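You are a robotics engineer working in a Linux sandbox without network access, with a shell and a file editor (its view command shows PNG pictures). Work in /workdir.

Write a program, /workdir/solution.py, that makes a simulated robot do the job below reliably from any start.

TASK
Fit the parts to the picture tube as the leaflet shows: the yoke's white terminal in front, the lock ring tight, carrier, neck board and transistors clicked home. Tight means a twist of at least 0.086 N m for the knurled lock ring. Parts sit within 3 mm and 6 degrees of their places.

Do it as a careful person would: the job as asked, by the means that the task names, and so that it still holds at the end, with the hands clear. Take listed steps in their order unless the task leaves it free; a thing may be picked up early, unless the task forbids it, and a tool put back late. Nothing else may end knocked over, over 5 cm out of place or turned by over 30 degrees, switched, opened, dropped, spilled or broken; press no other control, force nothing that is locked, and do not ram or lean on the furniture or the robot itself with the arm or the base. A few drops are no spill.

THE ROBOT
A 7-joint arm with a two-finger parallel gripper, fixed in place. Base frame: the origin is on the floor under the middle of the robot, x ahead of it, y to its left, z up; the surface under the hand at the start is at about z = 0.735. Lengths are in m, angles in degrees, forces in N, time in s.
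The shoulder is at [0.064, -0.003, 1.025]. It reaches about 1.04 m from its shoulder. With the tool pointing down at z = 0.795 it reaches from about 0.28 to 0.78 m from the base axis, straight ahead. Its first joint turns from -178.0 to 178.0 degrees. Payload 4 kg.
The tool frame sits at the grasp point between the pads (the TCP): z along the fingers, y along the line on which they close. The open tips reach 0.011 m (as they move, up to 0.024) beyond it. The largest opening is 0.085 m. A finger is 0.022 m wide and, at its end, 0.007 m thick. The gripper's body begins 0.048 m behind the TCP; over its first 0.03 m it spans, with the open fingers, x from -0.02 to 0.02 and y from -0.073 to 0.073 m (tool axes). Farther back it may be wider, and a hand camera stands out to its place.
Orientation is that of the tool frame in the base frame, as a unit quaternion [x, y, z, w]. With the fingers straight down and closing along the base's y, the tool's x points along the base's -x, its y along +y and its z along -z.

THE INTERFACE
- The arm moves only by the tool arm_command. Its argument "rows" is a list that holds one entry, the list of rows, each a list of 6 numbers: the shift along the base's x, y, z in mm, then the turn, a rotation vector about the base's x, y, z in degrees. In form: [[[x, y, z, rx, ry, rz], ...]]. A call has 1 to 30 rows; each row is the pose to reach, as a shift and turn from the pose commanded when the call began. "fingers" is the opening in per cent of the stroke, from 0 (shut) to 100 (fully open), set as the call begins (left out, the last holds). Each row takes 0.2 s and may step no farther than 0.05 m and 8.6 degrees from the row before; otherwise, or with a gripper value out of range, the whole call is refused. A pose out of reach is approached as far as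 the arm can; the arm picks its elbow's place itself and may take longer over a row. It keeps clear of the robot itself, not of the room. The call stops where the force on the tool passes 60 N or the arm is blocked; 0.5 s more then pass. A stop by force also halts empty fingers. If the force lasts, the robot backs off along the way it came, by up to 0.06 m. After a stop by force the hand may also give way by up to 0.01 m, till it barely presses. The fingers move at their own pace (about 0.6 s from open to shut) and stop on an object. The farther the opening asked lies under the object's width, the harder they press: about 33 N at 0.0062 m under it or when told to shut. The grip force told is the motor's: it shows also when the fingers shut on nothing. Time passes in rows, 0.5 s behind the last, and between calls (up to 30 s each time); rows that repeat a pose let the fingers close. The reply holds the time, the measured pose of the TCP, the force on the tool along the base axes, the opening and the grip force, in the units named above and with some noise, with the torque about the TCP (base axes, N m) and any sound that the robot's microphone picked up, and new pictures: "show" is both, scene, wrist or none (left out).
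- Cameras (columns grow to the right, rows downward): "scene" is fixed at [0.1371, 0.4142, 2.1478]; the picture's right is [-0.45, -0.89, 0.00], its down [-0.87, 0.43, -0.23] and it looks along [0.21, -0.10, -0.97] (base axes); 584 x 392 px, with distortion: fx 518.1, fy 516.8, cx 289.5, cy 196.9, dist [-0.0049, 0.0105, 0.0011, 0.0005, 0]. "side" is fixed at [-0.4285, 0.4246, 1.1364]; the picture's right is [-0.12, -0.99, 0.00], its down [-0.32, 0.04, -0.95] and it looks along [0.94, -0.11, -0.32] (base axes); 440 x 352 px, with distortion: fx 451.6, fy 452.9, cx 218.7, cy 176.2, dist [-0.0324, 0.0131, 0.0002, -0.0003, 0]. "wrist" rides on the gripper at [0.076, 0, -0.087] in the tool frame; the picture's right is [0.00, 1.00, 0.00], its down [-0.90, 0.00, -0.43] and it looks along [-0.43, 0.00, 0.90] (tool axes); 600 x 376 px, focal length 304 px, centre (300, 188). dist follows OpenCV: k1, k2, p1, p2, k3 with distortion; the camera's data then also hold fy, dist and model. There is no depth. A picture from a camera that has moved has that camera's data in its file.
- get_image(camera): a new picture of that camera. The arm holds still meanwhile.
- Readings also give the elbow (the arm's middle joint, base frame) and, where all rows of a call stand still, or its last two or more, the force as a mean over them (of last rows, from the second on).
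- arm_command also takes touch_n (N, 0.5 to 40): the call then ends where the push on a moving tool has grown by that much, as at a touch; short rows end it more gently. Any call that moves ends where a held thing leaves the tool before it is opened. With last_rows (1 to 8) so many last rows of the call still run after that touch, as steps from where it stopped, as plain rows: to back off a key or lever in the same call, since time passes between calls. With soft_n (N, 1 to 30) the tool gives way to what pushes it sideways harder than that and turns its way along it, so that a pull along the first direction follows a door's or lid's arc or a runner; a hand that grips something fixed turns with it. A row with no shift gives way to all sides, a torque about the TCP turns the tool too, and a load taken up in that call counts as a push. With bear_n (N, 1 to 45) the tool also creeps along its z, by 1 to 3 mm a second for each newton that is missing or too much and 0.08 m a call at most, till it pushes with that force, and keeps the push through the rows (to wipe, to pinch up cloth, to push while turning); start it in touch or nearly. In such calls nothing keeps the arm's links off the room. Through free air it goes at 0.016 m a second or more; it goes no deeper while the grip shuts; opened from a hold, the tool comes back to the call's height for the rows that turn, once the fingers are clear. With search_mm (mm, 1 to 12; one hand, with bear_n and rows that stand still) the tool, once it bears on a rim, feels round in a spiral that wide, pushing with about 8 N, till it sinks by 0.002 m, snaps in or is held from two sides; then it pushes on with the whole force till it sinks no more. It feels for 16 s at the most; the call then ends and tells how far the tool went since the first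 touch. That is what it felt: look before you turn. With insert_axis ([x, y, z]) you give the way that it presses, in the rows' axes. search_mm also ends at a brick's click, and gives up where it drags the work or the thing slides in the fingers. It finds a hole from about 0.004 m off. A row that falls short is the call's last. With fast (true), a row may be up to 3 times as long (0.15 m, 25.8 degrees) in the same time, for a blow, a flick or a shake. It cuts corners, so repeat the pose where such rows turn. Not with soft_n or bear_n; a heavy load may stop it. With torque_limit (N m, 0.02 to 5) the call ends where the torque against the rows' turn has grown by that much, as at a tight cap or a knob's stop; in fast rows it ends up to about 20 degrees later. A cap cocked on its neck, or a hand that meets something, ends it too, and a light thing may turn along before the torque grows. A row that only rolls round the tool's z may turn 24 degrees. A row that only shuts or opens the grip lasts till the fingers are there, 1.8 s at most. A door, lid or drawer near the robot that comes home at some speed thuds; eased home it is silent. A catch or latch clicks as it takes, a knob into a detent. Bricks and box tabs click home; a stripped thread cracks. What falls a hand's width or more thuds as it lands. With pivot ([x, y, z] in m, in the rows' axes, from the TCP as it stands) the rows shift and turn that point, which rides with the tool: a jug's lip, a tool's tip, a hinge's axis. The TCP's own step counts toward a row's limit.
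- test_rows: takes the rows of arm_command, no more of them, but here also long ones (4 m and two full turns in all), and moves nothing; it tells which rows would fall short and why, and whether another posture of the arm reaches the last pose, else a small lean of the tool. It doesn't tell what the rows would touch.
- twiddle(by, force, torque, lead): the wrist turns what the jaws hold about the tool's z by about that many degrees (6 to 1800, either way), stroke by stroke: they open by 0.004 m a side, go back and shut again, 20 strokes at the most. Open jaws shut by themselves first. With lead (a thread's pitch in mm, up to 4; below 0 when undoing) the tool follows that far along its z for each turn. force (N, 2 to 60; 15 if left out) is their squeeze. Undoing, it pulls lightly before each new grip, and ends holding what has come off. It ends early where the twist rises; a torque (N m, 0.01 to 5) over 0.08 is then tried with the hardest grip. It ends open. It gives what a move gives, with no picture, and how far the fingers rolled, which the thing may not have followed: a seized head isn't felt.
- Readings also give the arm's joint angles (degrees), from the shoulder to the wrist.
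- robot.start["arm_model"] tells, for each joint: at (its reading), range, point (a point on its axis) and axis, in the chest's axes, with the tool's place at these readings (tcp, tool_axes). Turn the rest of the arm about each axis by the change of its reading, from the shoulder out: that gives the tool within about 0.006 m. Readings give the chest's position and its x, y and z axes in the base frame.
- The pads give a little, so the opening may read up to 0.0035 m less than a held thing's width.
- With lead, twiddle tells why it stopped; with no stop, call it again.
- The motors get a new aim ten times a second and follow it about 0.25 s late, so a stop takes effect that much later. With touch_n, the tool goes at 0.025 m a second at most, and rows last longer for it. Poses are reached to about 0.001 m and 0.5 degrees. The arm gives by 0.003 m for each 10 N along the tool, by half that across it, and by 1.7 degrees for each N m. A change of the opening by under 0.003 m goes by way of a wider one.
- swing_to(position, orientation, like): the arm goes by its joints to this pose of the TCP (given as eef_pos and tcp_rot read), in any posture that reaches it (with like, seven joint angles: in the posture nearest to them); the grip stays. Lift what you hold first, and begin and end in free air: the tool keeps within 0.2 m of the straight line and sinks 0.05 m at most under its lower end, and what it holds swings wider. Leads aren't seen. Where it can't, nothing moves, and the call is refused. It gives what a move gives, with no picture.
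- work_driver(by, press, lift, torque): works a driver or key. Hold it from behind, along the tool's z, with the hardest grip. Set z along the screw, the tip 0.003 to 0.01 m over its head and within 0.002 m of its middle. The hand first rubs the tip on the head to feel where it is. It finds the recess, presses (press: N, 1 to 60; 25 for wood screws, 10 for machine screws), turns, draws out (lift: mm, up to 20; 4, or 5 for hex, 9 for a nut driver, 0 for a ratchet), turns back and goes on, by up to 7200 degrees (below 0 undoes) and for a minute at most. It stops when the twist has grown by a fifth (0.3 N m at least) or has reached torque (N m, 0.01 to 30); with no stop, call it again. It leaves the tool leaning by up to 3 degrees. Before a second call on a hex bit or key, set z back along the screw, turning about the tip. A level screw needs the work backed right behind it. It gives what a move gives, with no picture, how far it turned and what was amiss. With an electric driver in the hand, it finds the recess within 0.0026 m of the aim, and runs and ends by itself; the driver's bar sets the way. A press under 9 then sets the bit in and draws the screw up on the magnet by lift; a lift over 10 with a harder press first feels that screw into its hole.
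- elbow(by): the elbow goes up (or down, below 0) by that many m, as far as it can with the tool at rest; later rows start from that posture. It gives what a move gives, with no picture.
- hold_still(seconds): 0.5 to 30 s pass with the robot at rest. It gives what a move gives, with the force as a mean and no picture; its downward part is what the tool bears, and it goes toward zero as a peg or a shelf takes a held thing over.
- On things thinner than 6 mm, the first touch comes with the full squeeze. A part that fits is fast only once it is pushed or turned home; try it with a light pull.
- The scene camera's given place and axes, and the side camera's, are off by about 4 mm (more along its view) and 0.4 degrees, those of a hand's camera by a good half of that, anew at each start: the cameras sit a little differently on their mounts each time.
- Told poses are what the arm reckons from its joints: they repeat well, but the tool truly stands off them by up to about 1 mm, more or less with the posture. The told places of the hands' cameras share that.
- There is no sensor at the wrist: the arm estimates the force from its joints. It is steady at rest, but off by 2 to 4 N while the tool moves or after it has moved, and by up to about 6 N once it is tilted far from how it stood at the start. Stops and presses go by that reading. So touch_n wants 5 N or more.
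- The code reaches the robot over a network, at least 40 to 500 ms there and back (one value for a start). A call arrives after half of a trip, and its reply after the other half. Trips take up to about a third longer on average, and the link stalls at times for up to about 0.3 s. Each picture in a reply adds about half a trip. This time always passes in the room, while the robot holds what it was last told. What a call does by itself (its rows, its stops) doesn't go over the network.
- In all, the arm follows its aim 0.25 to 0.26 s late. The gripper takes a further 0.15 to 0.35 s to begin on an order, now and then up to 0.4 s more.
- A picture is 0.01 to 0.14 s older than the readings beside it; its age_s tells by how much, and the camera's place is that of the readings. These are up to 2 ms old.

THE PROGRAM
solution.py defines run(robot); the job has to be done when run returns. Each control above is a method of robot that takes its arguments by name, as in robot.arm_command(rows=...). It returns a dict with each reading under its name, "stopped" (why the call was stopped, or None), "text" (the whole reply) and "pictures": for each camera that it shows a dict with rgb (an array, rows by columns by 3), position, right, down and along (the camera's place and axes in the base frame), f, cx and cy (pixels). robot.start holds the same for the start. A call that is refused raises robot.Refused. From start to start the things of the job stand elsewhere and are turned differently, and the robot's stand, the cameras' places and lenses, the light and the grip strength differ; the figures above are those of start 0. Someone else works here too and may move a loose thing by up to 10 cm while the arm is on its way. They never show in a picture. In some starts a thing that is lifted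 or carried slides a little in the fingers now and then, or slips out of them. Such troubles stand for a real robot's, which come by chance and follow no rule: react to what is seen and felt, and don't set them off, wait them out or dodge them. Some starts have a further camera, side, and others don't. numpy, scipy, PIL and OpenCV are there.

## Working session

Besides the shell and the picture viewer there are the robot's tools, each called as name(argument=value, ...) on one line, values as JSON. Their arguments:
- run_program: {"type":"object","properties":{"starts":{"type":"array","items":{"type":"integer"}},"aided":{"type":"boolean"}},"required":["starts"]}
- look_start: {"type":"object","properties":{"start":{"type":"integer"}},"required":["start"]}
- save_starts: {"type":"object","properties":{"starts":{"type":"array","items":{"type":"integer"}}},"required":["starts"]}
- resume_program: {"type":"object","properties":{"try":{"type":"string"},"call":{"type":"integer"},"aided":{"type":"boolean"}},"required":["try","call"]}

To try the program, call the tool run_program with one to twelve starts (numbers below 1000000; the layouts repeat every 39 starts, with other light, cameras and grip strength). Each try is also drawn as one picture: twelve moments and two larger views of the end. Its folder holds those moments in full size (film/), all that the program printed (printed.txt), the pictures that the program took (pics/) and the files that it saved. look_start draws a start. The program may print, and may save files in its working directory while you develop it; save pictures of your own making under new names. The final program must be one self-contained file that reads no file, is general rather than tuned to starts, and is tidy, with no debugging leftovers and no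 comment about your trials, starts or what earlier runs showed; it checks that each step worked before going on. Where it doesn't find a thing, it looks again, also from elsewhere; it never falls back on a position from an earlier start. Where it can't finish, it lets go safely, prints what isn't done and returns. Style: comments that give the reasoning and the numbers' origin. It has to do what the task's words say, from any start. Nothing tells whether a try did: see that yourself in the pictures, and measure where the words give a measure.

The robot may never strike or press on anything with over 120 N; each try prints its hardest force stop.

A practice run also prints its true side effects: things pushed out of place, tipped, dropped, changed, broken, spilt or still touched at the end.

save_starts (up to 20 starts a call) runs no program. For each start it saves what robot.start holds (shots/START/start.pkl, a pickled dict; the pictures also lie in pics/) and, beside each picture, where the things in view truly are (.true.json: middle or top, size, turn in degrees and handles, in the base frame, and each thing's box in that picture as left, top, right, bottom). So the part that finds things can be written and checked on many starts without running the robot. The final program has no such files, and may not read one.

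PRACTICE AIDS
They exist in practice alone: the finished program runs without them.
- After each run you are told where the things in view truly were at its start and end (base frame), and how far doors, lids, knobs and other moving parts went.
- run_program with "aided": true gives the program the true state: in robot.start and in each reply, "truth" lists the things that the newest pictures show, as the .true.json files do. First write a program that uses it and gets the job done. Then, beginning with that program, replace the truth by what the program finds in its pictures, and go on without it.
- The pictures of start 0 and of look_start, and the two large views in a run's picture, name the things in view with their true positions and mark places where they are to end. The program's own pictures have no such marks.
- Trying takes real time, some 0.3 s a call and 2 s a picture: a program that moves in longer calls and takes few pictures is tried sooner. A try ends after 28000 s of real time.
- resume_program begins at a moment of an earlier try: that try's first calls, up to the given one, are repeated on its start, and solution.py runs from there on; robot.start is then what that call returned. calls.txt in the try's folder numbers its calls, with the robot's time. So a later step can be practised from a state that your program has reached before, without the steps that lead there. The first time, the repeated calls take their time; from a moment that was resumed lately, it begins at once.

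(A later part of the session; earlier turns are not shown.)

View /workdir/tmp/o.png

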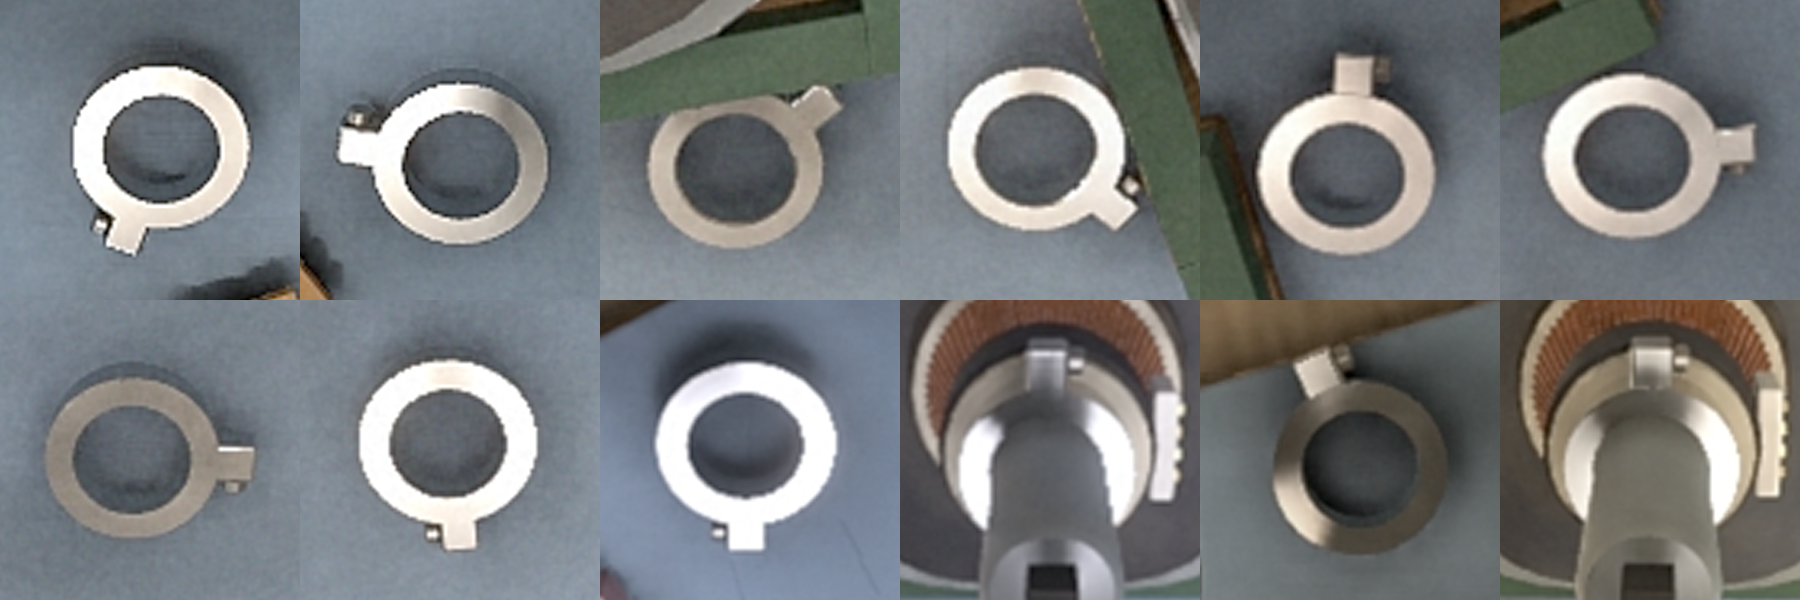

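```bash
cd /workdir; ls; wc -l src/*; cat build.sh; cat src/dev.py
```

```text
build.sh
cal1.py
dv.py
e1.py
e2.py
e3.py
e4.py
e5.py
e6.py
e7.py
evcen.py
evcen0.py
evloc.py
explib.py
final.py
fitlib.py
lays.py
lbad.py
lg.sh
log.txt
lx.sh
m2.py
pics
plansim.py
probe.py
py
runs
shots
solution.py
src
src_bak_0410
src_bak_0630
start0
sub.py
t1.py
t10.py
t11.py
t12.py
t13.py
t14.py
t15.py
t16.py
t17.py
t18.py
t19.py
t2.py
t20.py
t21.py
t22.py
t23.py
t24.py
t25.py
t26.py
t27.py
t28.py
t29.py
t3.py
t30.py
t31.py
t32.py
t33.py
t4.py
t5.py
t6.py
t7.py
t8.py
t9.py
tmp
tools.py
v1.py
   80 src/10_base.py
  260 src/20_models.py
  467 src/30_vision.py
  212 src/40_arm.py
  657 src/50_job.py
  159 src/dev.py
 1835 total
#!/bin/bash
cd /workdir
cat src/[0-9]*.py > final.py
if [ "$1" = dev ]; then cat final.py src/dev.py > solution.py; elif [ "$1" = final ]; then cp final.py solution.py; fi
python -c "import final"


# ===== development only =====
import pickle, sys, time, builtins, traceback
np.set_printoptions(suppress=True,precision=1,linewidth=200)
REC=[]; LOG=open('log.txt','w'); J=[None]; T0=time.time()
DROP={}; FRAC=(0.1,0.95); SEED=0  # DROPS
EXER=[]; FIT=[]
class Abort(Exception): pass
def log(*a): print(f"{J[0].arm.reply['t']:6.1f}",*a,file=LOG,flush=True)
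def _tpose(t):
    P=pose((*np.array(t['centre'][:2])*1000,t['foot_top_z'][0]*1000),(0,0,t['yaw']))
    if 'clamp' in t['name']: P=P@pose((-3.6,0,0))
    if 'tube' in t['name']: P[2,3]=0
    return P
def _err(part,place):
    job=J[0]; T=[t for t in job.arm.reply.get('truth') or [] if all(w in t['name'] for w in part.name.split()) and (part.name!='yoke' or 'clamp' not in t['name'])]
    if not T or place is None or 'fix' not in SC: return ''
    t=min(T,key=lambda t:norm((_tpose(t)-place)[:3,3])); d=SC['fix']@_tpose(t)
    return f"ERR{(place-d)[:3,3]@job.tube[:3,:3]} y{wrap(yaw_of(inv(d)@place),part.period or 1):.1f} truetilt {t['tilt']}"
def _rel(place,to=None):
    if place is None: return None
    d=inv(J[0].tube if to is None else to)@place
    return f"{d[:3,3]} y{yaw_of(d):.1f} t{tilt_of(d):.1f}"
_view=Arm.view
def view(self):
    v=_view(self); job=J[0]; f=sys._getframe(1)
    if f.f_code.co_name=='look_from': f=f.f_back
    if f.f_code.co_name=='<listcomp>': f=f.f_back
    REC.append((f.f_code.co_name,self.reply['pictures']['wrist'],self.tool,self.opening,self.reply.get('truth'),self.lens.offset.copy(),self.lens.mat_colour.copy(),
      dict(n=len(job.fitted),tube=job.tube,held=job.held,width=job.width,place=job.places.get(job.parts[min(15,len(job.fitted))]),gripped=job.gripped)))
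    return v
Arm.view=view
_note=Arm.note
def note(self,reply,adrift):
    _note(self,reply,adrift)
    if J[0]:
        for l in reply['text'].split('\n'):
            if l.startswith(('heard','fingers rolled')) or 'out of reach' in l or 'first touch' in l: log('     >',l[:200])
        if reply['stopped']: log('     > STOP',reply['stopped'][:70].replace('stopped in ',''),'w',round(self.opening,1),'F',reply['ft_force'],'at',moved(inv(J[0].tube),self.tool[:3,3]))
        if reply['t']>6000 or time.time()-T0>3000: raise Abort('time')
Arm.note=note
def wrapm(cls,name,after):
    f=getattr(cls,name)
    def g(self,*a,**k):
        t=time.process_time(); r=f(self,*a,**k); SC['dt']=time.process_time()-t; after(self,r,*a,**k); return r
    setattr(cls,name,g)
SC={}
_bf=best_fit
def best_fit(views,shape,starts,spread,others=()):
    r=_bf(views,shape,starts,spread,others); SC.setdefault('s',[]).append(round(float(r[1]),2)); return r
def scores():
    return SC.pop('s',[])[-6:]
_loc=locate
def locate(views,part,guess,reach,*a):
    r=_loc(views,part,guess,reach,*a)
    if reach!=30: log(f'  locate#{len(REC)-1}',len(views),reach,_rel(r[0]),round(r[1],2),scores(),_err(part,r[0]))
    else: scores()
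    return r
def _fix(s,r):
    if s.robot.start.get('truth'): SC['fix']=s.tube@inv(_tpose(s.robot.start['truth'][0]))
    log('begun: mat',_rel(s.mat),'leaflet',_rel(s.leaflet,s.mat))
wrapm(Job,'begin',_fix)
_bt=best_turn
def best_turn(views,part,place,half,others):
    r=_bt(views,part,place,half,others)
    if sys._getframe(1).f_code.co_name!='consider': log('    turn',len(views),round(yaw_of(inv(place)@r[0])),'lead',round(r[1],1))
    return r
wrapm(Job,'take_stock',lambda s,r,*a:log('stock: missing',[p.name for p in s.parts[len(s.fitted):] if p not in s.places],f"{SC['dt']:.0f}s"))
wrapm(Job,'plan',lambda s,r,p,place:sys._getframe(2).f_code.co_name=='close_in' and (SC.update(plan=r) or True) and log('  plan',r and (f"{'' if r.direct else 'INDIRECT '}c{r.cost:.0f} w{r.width} lean {lean_of(r.tool):.0f} roll {split(r.tool)[1]:.0f} inpart {_rel(r.tool@DOWN,place)}"),f"{SC['dt']:.1f}s"))
def _fetched(s,r,p):
    log('  fetched w',round(s.arm.opening,1),'J',np.round(s.arm.reply['joint angles']).astype(int))
    if 'rng' not in SC:
        SC['rng']=np.random.default_rng(int(s.robot.start['pictures']['wrist']['rgb'].sum())+SEED); SC['drop']={q:SC['rng'].uniform(*FRAC) for q in s.parts if SC['rng'].random()<next((v for k,v in DROP.items() if k in q.name),DROP.get('*',0))}
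    if p in SC['drop']:
        f=SC['drop'].pop(p); a=at_least(s.arm.aim,HIGH); t=s.landing(p,s.held,s.width,s.rest(p),p.period); b=at_least(s.over(0,0,HIGH) if t is None else t,HIGH)
        R=route(a,[b]); k=max(0,int(f*len(R))-2)
        s.arm.send(route(s.arm.aim,[a])+R[:k]); s.arm.send((R[k:k+4]+R[-1:])[:4],fingers=min(100,(s.width+15)/.85)); log('  DROPPED',round(f,2),_rel(s.arm.tool)); s.arm.set_fingers(0)
        raise Setback('dropped on purpose')
wrapm(Job,'fetch',_fetched)
def _felt(s,r,shift,*a):
    if not r and abs((s.tool-s.aim)[2,3])>1.3: log('    lag',(s.tool-s.aim)[:3,3],'shift',np.array(shift,float))
wrapm(Arm,'feel',_felt)
wrapm(Job,'set_down',lambda s,r,p:log('  set down',_rel(s.places.get(p))))
wrapm(Job,'drag',lambda s,r,p,pl:log('  dragged',_rel(s.places.get(p))))
wrapm(Arm,'swing',lambda s,r,p:log('  swing J',np.round(s.reply['joint angles']).astype(int)))
_ih=Job.in_hand
def in_hand(s,view,p):
    old=s.held; r=_ih(s,view,p); d=inv(old)@s.held
    log(f'  in_hand#{len(REC)-1}',r,'change',(s.held-old)[:3,3],f'y{yaw_of(d):.1f} t{tilt_of(d):.1f}',scores(),_err(p,view.tool@s.held)); return r
Job.in_hand=in_hand
_tr=Job.track
def track(s,view,others=()):
    old=s.tube; scores(); _tr(s,view,others)
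    sc=scores()
    if s.tube is not old or sc[-1]<0.5: log('    track',_rel(s.tube,old),sc)
Job.track=track
wrapm(Job,'inspect',lambda s,r,p,*g:log(f'  inspect#{len(REC)-1}',r,_rel(s.places[p],s.seat(p)) if p in s.places else None,scores(),_err(p,s.places.get(p))))
_rl=Job.release
def release(s,p):
    log('  release w',round(s.arm.opening,1),'at',s.held is not None and _rel(s.arm.tool@s.held,s.seat(p)) or '-','F',s.arm.reply['ft_force']); _rl(s,p)
Job.release=release
_in=Job.install
def install(s,p):
    log('==',p.name); SC['bad']=0
    rng=np.random.default_rng(int(s.robot.start['pictures']['wrist']['rgb'].sum())+SEED+len(s.fitted))
    for k in range(next((n for name,n in EXER if name==p.name),0)+1 if EXER else 0):
        SC['bad']=0; t0=time.time()
        for attempt in range(6):
            try:
                if s.held is not None and s.arm.opening<s.width-7: s.held=None; s.release(p)
                if s.held is None: s.fetch(p)
                if SC['plan'].direct: break
                s.deliver(p)
            except Setback as e:
                log('!!!!',p.name,e); s.strays.add(p)
                if 'not found' in str(e): break
        ok=s.held is not None
        if k: log('#### RESULT',p.name,ok,'attempts',attempt+1,f'{time.time()-t0:.0f}s'); _print('RESULT',p.name,ok,attempt+1)
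        if not ok:
            s.parts.remove(p); return
        if k==dict(EXER)[p.name]: break
        x=(-1 if p.holder and not p.clicks else 1)*rng.uniform(115,250); y=rng.uniform(-60,50)
        tool=within_reach(join(moved(s.tube,(x,y,rng.uniform(860,960))),spin(rng.uniform(0,360))[:3,0]*rng.uniform(0,45),rng.uniform(-60,60)))
        if reachable(tool): s.travel(tool)
        else: s.travel(s.over(x,y,1030))
        s.arm.set_fingers(s.width+15); s.held=None; s.strays.add(p); s.arm.move(raised(s.arm.aim,20)); log('  DROPPED at',_rel(s.arm.tool))
    if EXER and p.name not in FIT:
        if s.held is not None: s.set_down(p)
        s.parts.remove(p); s.parts.append(p); return
    _in(s,p)
Job.install=install
_init=Job.__init__
def init(s,robot):
    _init(s,robot); J[0]=s
    if EXER:
        first=[next(p for p in s.parts if p.name==name) for name,_ in EXER]; s.parts=first+[p for p in s.parts if p not in first]; SC['todo']=first
Job.__init__=init
_print=print
def print(*a,**k):
    _print(*a,**k)
    if 'file' not in k and J[0]:
        log('!!!!',*a); SC['bad']=SC.get('bad',0)+1
        if SC['bad']>6 or 'not found' in str(a) and SC.get('nf')==str(a): raise Abort('setbacks')
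        SC['nf']=str(a)
_run=run
def run(robot):
    try:
        if EXER:
            job=Job(robot); job.begin()
            for p in SC['todo']:
                try: job.install(p)
                except Setback as e: _print('STOP',e); break
            job.leave()
        else: _run(robot)
    except Abort as e: _print('ABORT',e)
    finally:
        log('end; real',round(time.time()-T0))
        pickle.dump((robot.start.get('truth'),J[0].mat,J[0].tube,REC),open('rec.pkl','wb'))
```

```bash
cd /workdir; cat src/10_base.py src/20_models.py
```

```text
"""Fit yoke, clamp, carrier, rings, neck board and transistors to the picture tube.

Every part is described as a few boxes and pipes.  Fitting the edges of such a model to the wrist
camera's pictures tells where the part lies, how it sits in the fingers and how it sits on the tube.
Lengths are in mm and angles in degrees; a pose is a 4 x 4 matrix.  The tube's frame has its origin on
the floor under the neck, x to the robot's right and y away from the robot, so "in front" is -y.
"""
from collections import namedtuple
from contextlib import suppress
from dataclasses import dataclass
from functools import cached_property
from itertools import product

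import cv2
import numpy as np
from scipy.spatial.transform import Rotation

norm, inv = np.linalg.norm, np.linalg.inv


# ---------------------------------------------------------------------------------------- geometry

def pose(place=(0, 0, 0), turn=(0, 0, 0)):
    """The pose at a place, turned by a rotation vector."""
    matrix = np.eye(4)
    matrix[:3, :3] = Rotation.from_rotvec(turn, degrees=True).as_matrix()
    matrix[:3, 3] = place
    return matrix


def spin(angle):
    return pose(turn=(0, 0, angle))


def raised(matrix, by):
    return pose((0, 0, by)) @ matrix


def at_least(matrix, height):
    return raised(matrix, max(0, height - matrix[2, 3]))


def turn_of(matrix):
    return Rotation.from_matrix(matrix[:3, :3]).as_rotvec(degrees=True)


def yaw_of(matrix):
    return np.degrees(np.arctan2(matrix[1, 0], matrix[0, 0]))


def tilt_of(matrix):
    return np.degrees(np.arccos(np.clip(matrix[2, 2], -1, 1)))


def alike(one, other):
    """Whether two poses are within 10 mm and 20 degrees of each other."""
    return norm((one - other)[:3, 3]) < 10 and norm(turn_of(one @ inv(other))) < 20


def wrap(angle, period=360):
    return (angle + period / 2) % period - period / 2


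def moved(matrix, points):
    return np.asarray(points, float) @ matrix[:3, :3].T + matrix[:3, 3]


def unit(vectors):
    return vectors / (norm(vectors, axis=-1, keepdims=True) + 1e-12)


def steps(half, step):
    """Values a step apart from -half to half, with 0 among them."""
    return np.arange(-(half // step), half // step + 1) * step


def grid(*axes):
    return np.stack(np.meshgrid(*axes, indexing="ij"), -1).reshape(-1, len(axes)).astype(float)


# ------------------------------------------------------------------------------------------ shapes

# A box has no bore; a pipe stands on the z axis and has one (0 for a rod).  A solid that is not
# sharp only stands in for a curved surface: it hides what is behind it but has no edges to look for.
Solid = namedtuple("Solid", "low high bore colour sharp")
FAR = 250  # from here on a pixel of the wrist camera covers about a millimetre


def box(colour, x, y, z, sharp=True):
    """x, y and z are spans; a single number is a span of that half width about 0."""
    low, high = np.array([span if np.ndim(span) else (-span, span) for span in (x, y, z)], float).T
    return Solid(low, high, None, colour, sharp)


def pipe(colour, bore, radius, z, sharp=True):
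    return box(colour, radius, radius, z, sharp)._replace(bore=bore)


def chord(eye, rays, radius):
    """How far along each ray it enters and leaves an endless cylinder about the z axis."""
    a = (rays[:, :2] ** 2).sum(1) + 1e-12
    b = rays[:, :2] @ eye[:2]
    square = b * b - a * (eye[:2] @ eye[:2] - radius ** 2)
    half = np.where(square > 0, np.sqrt(np.abs(square)), -1e6)
    return (-b - half) / a, (-b + half) / a


class Shape:
    """Edges are sampled at this spacing.  From afar, a shape with fine detail looks like its rough one."""

    def __init__(self, *solids, spacing=2.0, rough=None):
        self.solids, self.rough = solids, rough
        self.low = np.min([s.low for s in solids], 0)
        self.high = np.max([s.high for s in solids], 0)
        self.middle, self.size = (self.low + self.high) / 2, (self.high - self.low).max()
        self.spacing = spacing

    def along(self, low, high):
        count = max(1, int((high - low) / self.spacing))
        return low + (np.arange(count) + 0.5) * (high - low) / count

    @cached_property
    def edges(self):
        """Points on all rims and box edges, and the edges' directions there."""
        points, directions = [], []
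        for s in (s for s in self.solids if s.sharp):
            ends = np.transpose([s.low, s.high])
            if s.bore is None:
                for axis in range(3):
                    points.append(grid(*[self.along(*ends[k]) if k == axis else ends[k] for k in range(3)]))
                    directions.append(np.tile(np.eye(3)[axis], (len(points[-1]), 1)))
                continue
            for radius, z in product({s.bore, s.high[0]} - {0}, ends[2]):
                a = self.along(0, 2 * np.pi * radius) / radius
                points.append(np.stack([radius * np.cos(a), radius * np.sin(a), 0 * a + z], 1))
                directions.append(np.stack([-np.sin(a), np.cos(a), 0 * a], 1))
        return np.concatenate(points), np.concatenate(directions)

    def cast(self, eye, rays):
        """For each unit ray: the distance to the first solid, that solid's colour and which face is hit."""
        depth, colour, face = np.full(len(rays), 1e6), np.full(len(rays), "", "U8"), np.zeros(len(rays), int)
        slope = 1 / np.where(np.abs(rays) < 1e-9, 1e-9, rays).T
        for s in self.solids:
            a, b = (s.low - eye)[:, None] * slope, (s.high - eye)[:, None] * slope
            near, far = np.minimum(a, b), np.maximum(a, b)
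            if s.bore is not None:
                near[:2], far[:2] = chord(eye, rays, s.high[0])
            enter, side = near.max(0), near.argmax(0)
            if s.bore:
                first, last = chord(eye, rays, s.bore)
                hollow = (first < enter) & (enter < last)
                enter, side = np.where(hollow, last, enter), np.where(hollow, 3, side)
            hit = (enter < far.min(0)) & (enter < depth)
            depth[hit], colour[hit], face[hit] = enter[hit], s.colour, side[hit]
        return depth, colour, face

    @cached_property
    def body(self):
        """The round solids, without the tab, lug or terminal."""
        return Shape(*[s for s in self.solids if s.bore is not None])

    @cached_property
    def mark(self):
        """Points all through the solids that are not round."""
        return np.concatenate([grid(*np.linspace(s.low, s.high, 5).T) for s in self.solids if s.bore is None])

    def outline(self, eye):
        """The edge points that an eye sees, their directions and their weights.

        An edge shows where two rays that pass just either side of it meet different things.  A crease or
        step within one colour depends on the light, so it counts less.
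        """
        if self.rough and norm(eye) > FAR:
            return self.rough.outline(eye)
        points, directions = ([part] for part in self.edges)
        distance = norm(eye[:2])
        for s in self.solids:
            if s.sharp and s.bore is not None and distance > s.high[0]:
                for a in np.arctan2(eye[1], eye[0]) + np.arccos(s.high[0] / distance) * np.array([1, -1]):
                    points.append(grid([s.high[0] * np.cos(a)], [s.high[0] * np.sin(a)], self.along(s.low[2], s.high[2])))
                    directions.append(np.tile([0.0, 0, 1], (len(points[-1]), 1)))
        points, directions = np.concatenate(points), np.concatenate(directions)
        aside = 0.005 * unit(np.cross(directions, points - eye))
        both = self.cast(eye, unit(np.concatenate([points + aside, points - aside]) - eye))
        depth, colour, face = (values.reshape(2, -1) for values in both)
        crease = (face[0] != face[1]) | (np.abs(depth[0] - depth[1]) > 0.8)
        weight = np.where(colour[0] != colour[1], 1.0, 0.6 * crease)
        seen = (weight > 0) & (np.abs(depth - norm(points - eye, axis=1)).min(0) < 1.5)
        return points[seen], directions[seen], weight[seen]

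    def patches(self, eye):
        """Points spread over the faces that an eye sees, and their colours."""
        if self.rough and norm(eye) > FAR:
            return self.rough.patches(eye)
        spots = self.low + np.random.default_rng(0).random((500, 3)) * (self.high - self.low)
        rays = unit(spots - eye)
        depth, colour, _ = self.cast(eye, rays)
        hit = colour != ""
        return eye + rays[hit] * depth[hit, None], colour[hit]

    def foot(self, place):
        """The height of its lowest point at this place."""
        return moved(place, self.edges[0])[:, 2].min()

    def gap(self, points):
        """How far each point is from the nearest solid.  The hand comes from above, so all under a solid is in it."""
        gaps = []
        for s in self.solids:
            out = np.maximum(np.maximum((s.low - points) * [1, 1, 0], points - s.high), 0)
            if s.bore is not None:
                out[:, 0], out[:, 1] = np.maximum(norm(points[:, :2], axis=1) - s.high[0], 0), 0
            gaps.append(norm(out, axis=1))
        return np.min(gaps, 0)


# Heights above the floor and all sizes below were measured in calibrated pictures of the wrist camera.
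BENCH, MAT, PEG_BOARD, FOAM, NECK_TOP = 735, 746, 754, 757.6, 951

CRADLE = [box("cradle", 99.4, 82.4, (750.5, 766.4)), box("glass", 84, 68, (766, 790), False)]
NECK = [pipe("glass", 0, 11.3, (838, 939.7)), box("black", 5.35, 3.85, (940, NECK_TOP))]
TUBE = Shape(*CRADLE, *NECK, spacing=3)
MAT_SHAPE = Shape(box("mat", 430, 190, (BENCH, MAT)), spacing=12)
# These three are only there to keep the hand off.
FUNNEL = Shape(box("glass", 84, 68, (766, 800)), box("glass", 62, 52, (800, 820)), pipe("glass", 0, 35, (820, 836)))
TABLE = Shape(box("wood", 2000, 2000, (0, BENCH)))
LEAFLET = Shape(box("white", 235, (0, 30), (0, 300)))

YOKE = Shape(pipe("cream", 11.6, 32, (0, 5)),
             *[pipe("copper", 11.6, 27.4 - 1.3 * k, (5 + 4.65 * k, 9.65 + 4.65 * k), False) for k in range(4)],
             pipe("black", 11.6, 22.9, (23.6, 42)), pipe("cream", 11.6, 21.1, (42, 46)),
             box("white", 11.8, (-26.9, -22), (25.5, 39.7)))
CLAMP = Shape(pipe("metal", 11.6, 17, (0, 10)), box("metal", (15, 23.8), 3.3, (0, 10)),
              box("metal", (18.5, 23.5), (-7, -3.3), (2.5, 7.5), False), spacing=1.5)
CARRIER = Shape(pipe("cream", 11.5, 21, (0, 4)), pipe("cream", 11.5, 14.4, (4, 39)), pipe("cream", 11.5, 13.2, (39, 42)))
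SPACER = Shape(pipe("white", 15, 20.9, (0, 3)))
LOCK_RING = Shape(pipe("orange", 14.8, 21, (0, 10)))
SOCKETS = {"red": -22, "green": 0, "blue": 22}  # their x on the board, each behind a label of its colour
BOARD = Shape(box("board", 33, 26, (10.4, 12)), box("cream", 11.8, 10.3, (0, 10.4)),
              box("black", 14.5, (16, 24), (12, 21.3)),
              *[box("black", (x - 6.55, x + 6.55), (-10.1, -1.9), (12, 18.2)) for x in SOCKETS.values()],
              *[box(colour, (x - 8, x + 8), (-24, -18), (12, 12.1)) for colour, x in SOCKETS.items()])


def magnet_ring(colour):
    return Shape(pipe(colour, 15, 20.8, (0, 3)),
                 *[box(colour, 3.9, y, (0, 3)) for y in ((-27, -20), (20, 27))], spacing=1.5)


def transistor(colour):
    """Four fins on a web, and a plug."""
    fins = [box(colour, (x - 0.85, x + 0.85), 5.8, (6.2, 26)) for x in np.linspace(-6.15, 6.15, 4)]
    plug = box("plug", 4.4, 1.7, (0.7, 6.2))
    return Shape(*fins, box(colour, 6.15, 2.3, (6.2, 26)), plug, spacing=1.5,
                 rough=Shape(box(colour, 6.4, 5, (6, 26)), spacing=1))


# ------------------------------------------------------------------------------------------- parts

# heading: where the camera's side of the hand points in the frame (the fingers close across it); frame: the part's
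# own, unless the pads are off its axis or come from its underside; cost: how much less sure this grip is.
Grip = namedtuple("Grip", "heading width frame cost")
ROUGH = 30  # the cost of a grip that is only good for righting a fallen part


def grips(width, headings, play=(0,), frame=pose(), cost=0):
    return [Grip(heading + side * off, width, frame, cost + off / 4)
            for heading in headings for off in play for side in ({1, -1} if off else {1})]


def from_below(shape, width, headings):
    return grips(width, headings, frame=pose((0, 0, shape.high[2]), (180, 0, 0)), cost=ROUGH)


@dataclass(eq=False)
class Part:
    name: str
    shape: Shape
    seat: tuple  # where its foot belongs in the tube's frame
    period: int  # it looks the same after a turn by this much; 0 if round
    grips: list
    tips: tuple  # the fingertips' height over its foot, best first
    level: float = MAT  # the height of its foot as laid out
    holder: Shape = None  # what it is laid out on, if not the mat
    clicks: bool = False
    angular: bool = False
    reversible: bool = False  # it is the same either way up
    thread: float = 0  # how far it has to be screwed down

    @property
    def marked(self):
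        """Whether it is round but for a mark (a tab, lug or terminal) that alone tells its turn."""
        return self.period and not self.angular

    @property
    def stands(self):
        """Whether it stands upright on the mat; a transistor's plug is too thin for that."""
        return not (self.holder and self.clicks)

    @property
    def tilts(self):
        """How it can lie after a fall: propped up, on its side unless it is too thin for that, or on its head."""
        return [28] + [90 if self.angular else 97] * int(self.shape.high[2] > 5) + [180] * (not self.reversible)

    def spread(self, across, along, tilt, turn):
        """A spread for fit; a mark is too small to turn a round part by, which is left to best_turn."""
        return [across, across, along, tilt, tilt, turn if self.angular else 0.01]


def leaflet():
    """The parts in the leaflet's order.  Each shape is drawn the way round that the leaflet shows."""
    all_round = range(0, 360, 15)
    peg = Shape(box("wood", 36, 46, (-18, -10)), pipe("wood", 0, 17, (-10, 3)))
    foam = Shape(box("foam", 19, 19, (-6, 5.6)))
    # The play of a grip is how far the hand may turn before a pad meets the tab, lug or terminal.
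    # A yoke on its side may have its terminal under a pad, and is then up to 52 wide.
    holds = grips(46, (90, 270), (0, 15, 30)) + grips(51, all_round, cost=ROUGH) + from_below(YOKE, 64, all_round[::2])
    parts = [Part("yoke", YOKE, (0, 0, 838), 360, holds, (36, 38.5))]
    holds = grips(34, (0, 180), (0, 12, 24, 36, 48)) + grips(40.8, (90, 270), frame=pose((3.4, 0, 0)), cost=25)
    parts.append(Part("clamp", CLAMP, (0, 0, 884), 360, holds, (1.5, 3.5, 5.5), reversible=True))
    holds = grips(28.8, all_round) + from_below(CARRIER, 42, all_round[::2])
    parts.append(Part("carrier", CARRIER, (0, 0, 894), 0, holds, (27, 31), clicks=True))
    shapes = {colour: magnet_ring(colour) for colour in ("black", "red", "blue")} | {"white": SPACER}
    for k, colour in enumerate("black black white red red white blue blue".split()):
        name, period, holds = ("spacer", 0, grips(42, all_round)) if colour == "white" \
            else ("magnet ring", 180, grips(42, (90, 270), (0, 12, 24, 36)) + grips(54, (0, 180), cost=15))
        parts.append(Part(f"{colour} {name}", shapes[colour], (0, 0, 898 + 3 * k), period, holds,
                          (-3.5, -2, 0.8), 764, peg, reversible=True))
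    parts.append(Part("lock ring", LOCK_RING, (0, 0, 922), 0, grips(42, all_round), (2, 4), reversible=True, thread=6))
    holds = grips(52, (0, 180)) + grips(66, (90, 270), cost=10) + from_below(BOARD, 52, (0, 180)) + from_below(BOARD, 66, (90, 270))
    parts.append(Part("neck board", BOARD, (0, 0, 942), 360, holds, (4, 6), clicks=True, angular=True))
    shapes = {colour: transistor(colour) for colour in SOCKETS}
    holds = grips(12, (0, 180)) + grips(14, (90, 270), cost=10)
    holds += from_below(shapes["red"], 12, (0, 180)) + from_below(shapes["red"], 14, (90, 270))
    for side in range(0, 360, 90):  # one that lies along a wall is taken by its ends, the tips 3 past its axis
        holds += grips(25.3, (0, 180), frame=spin(side) @ pose((0, 0, 13.35), (90, 0, 0)) @ pose((0, 0, -18)), cost=2 * ROUGH)
    for colour, x in SOCKETS.items():
        parts.append(Part(f"{colour} transistor", shapes[colour], (x, -6, 954.5), 180, holds, (12, 7, 15, 3), 752, foam, True, True))
    return parts
```

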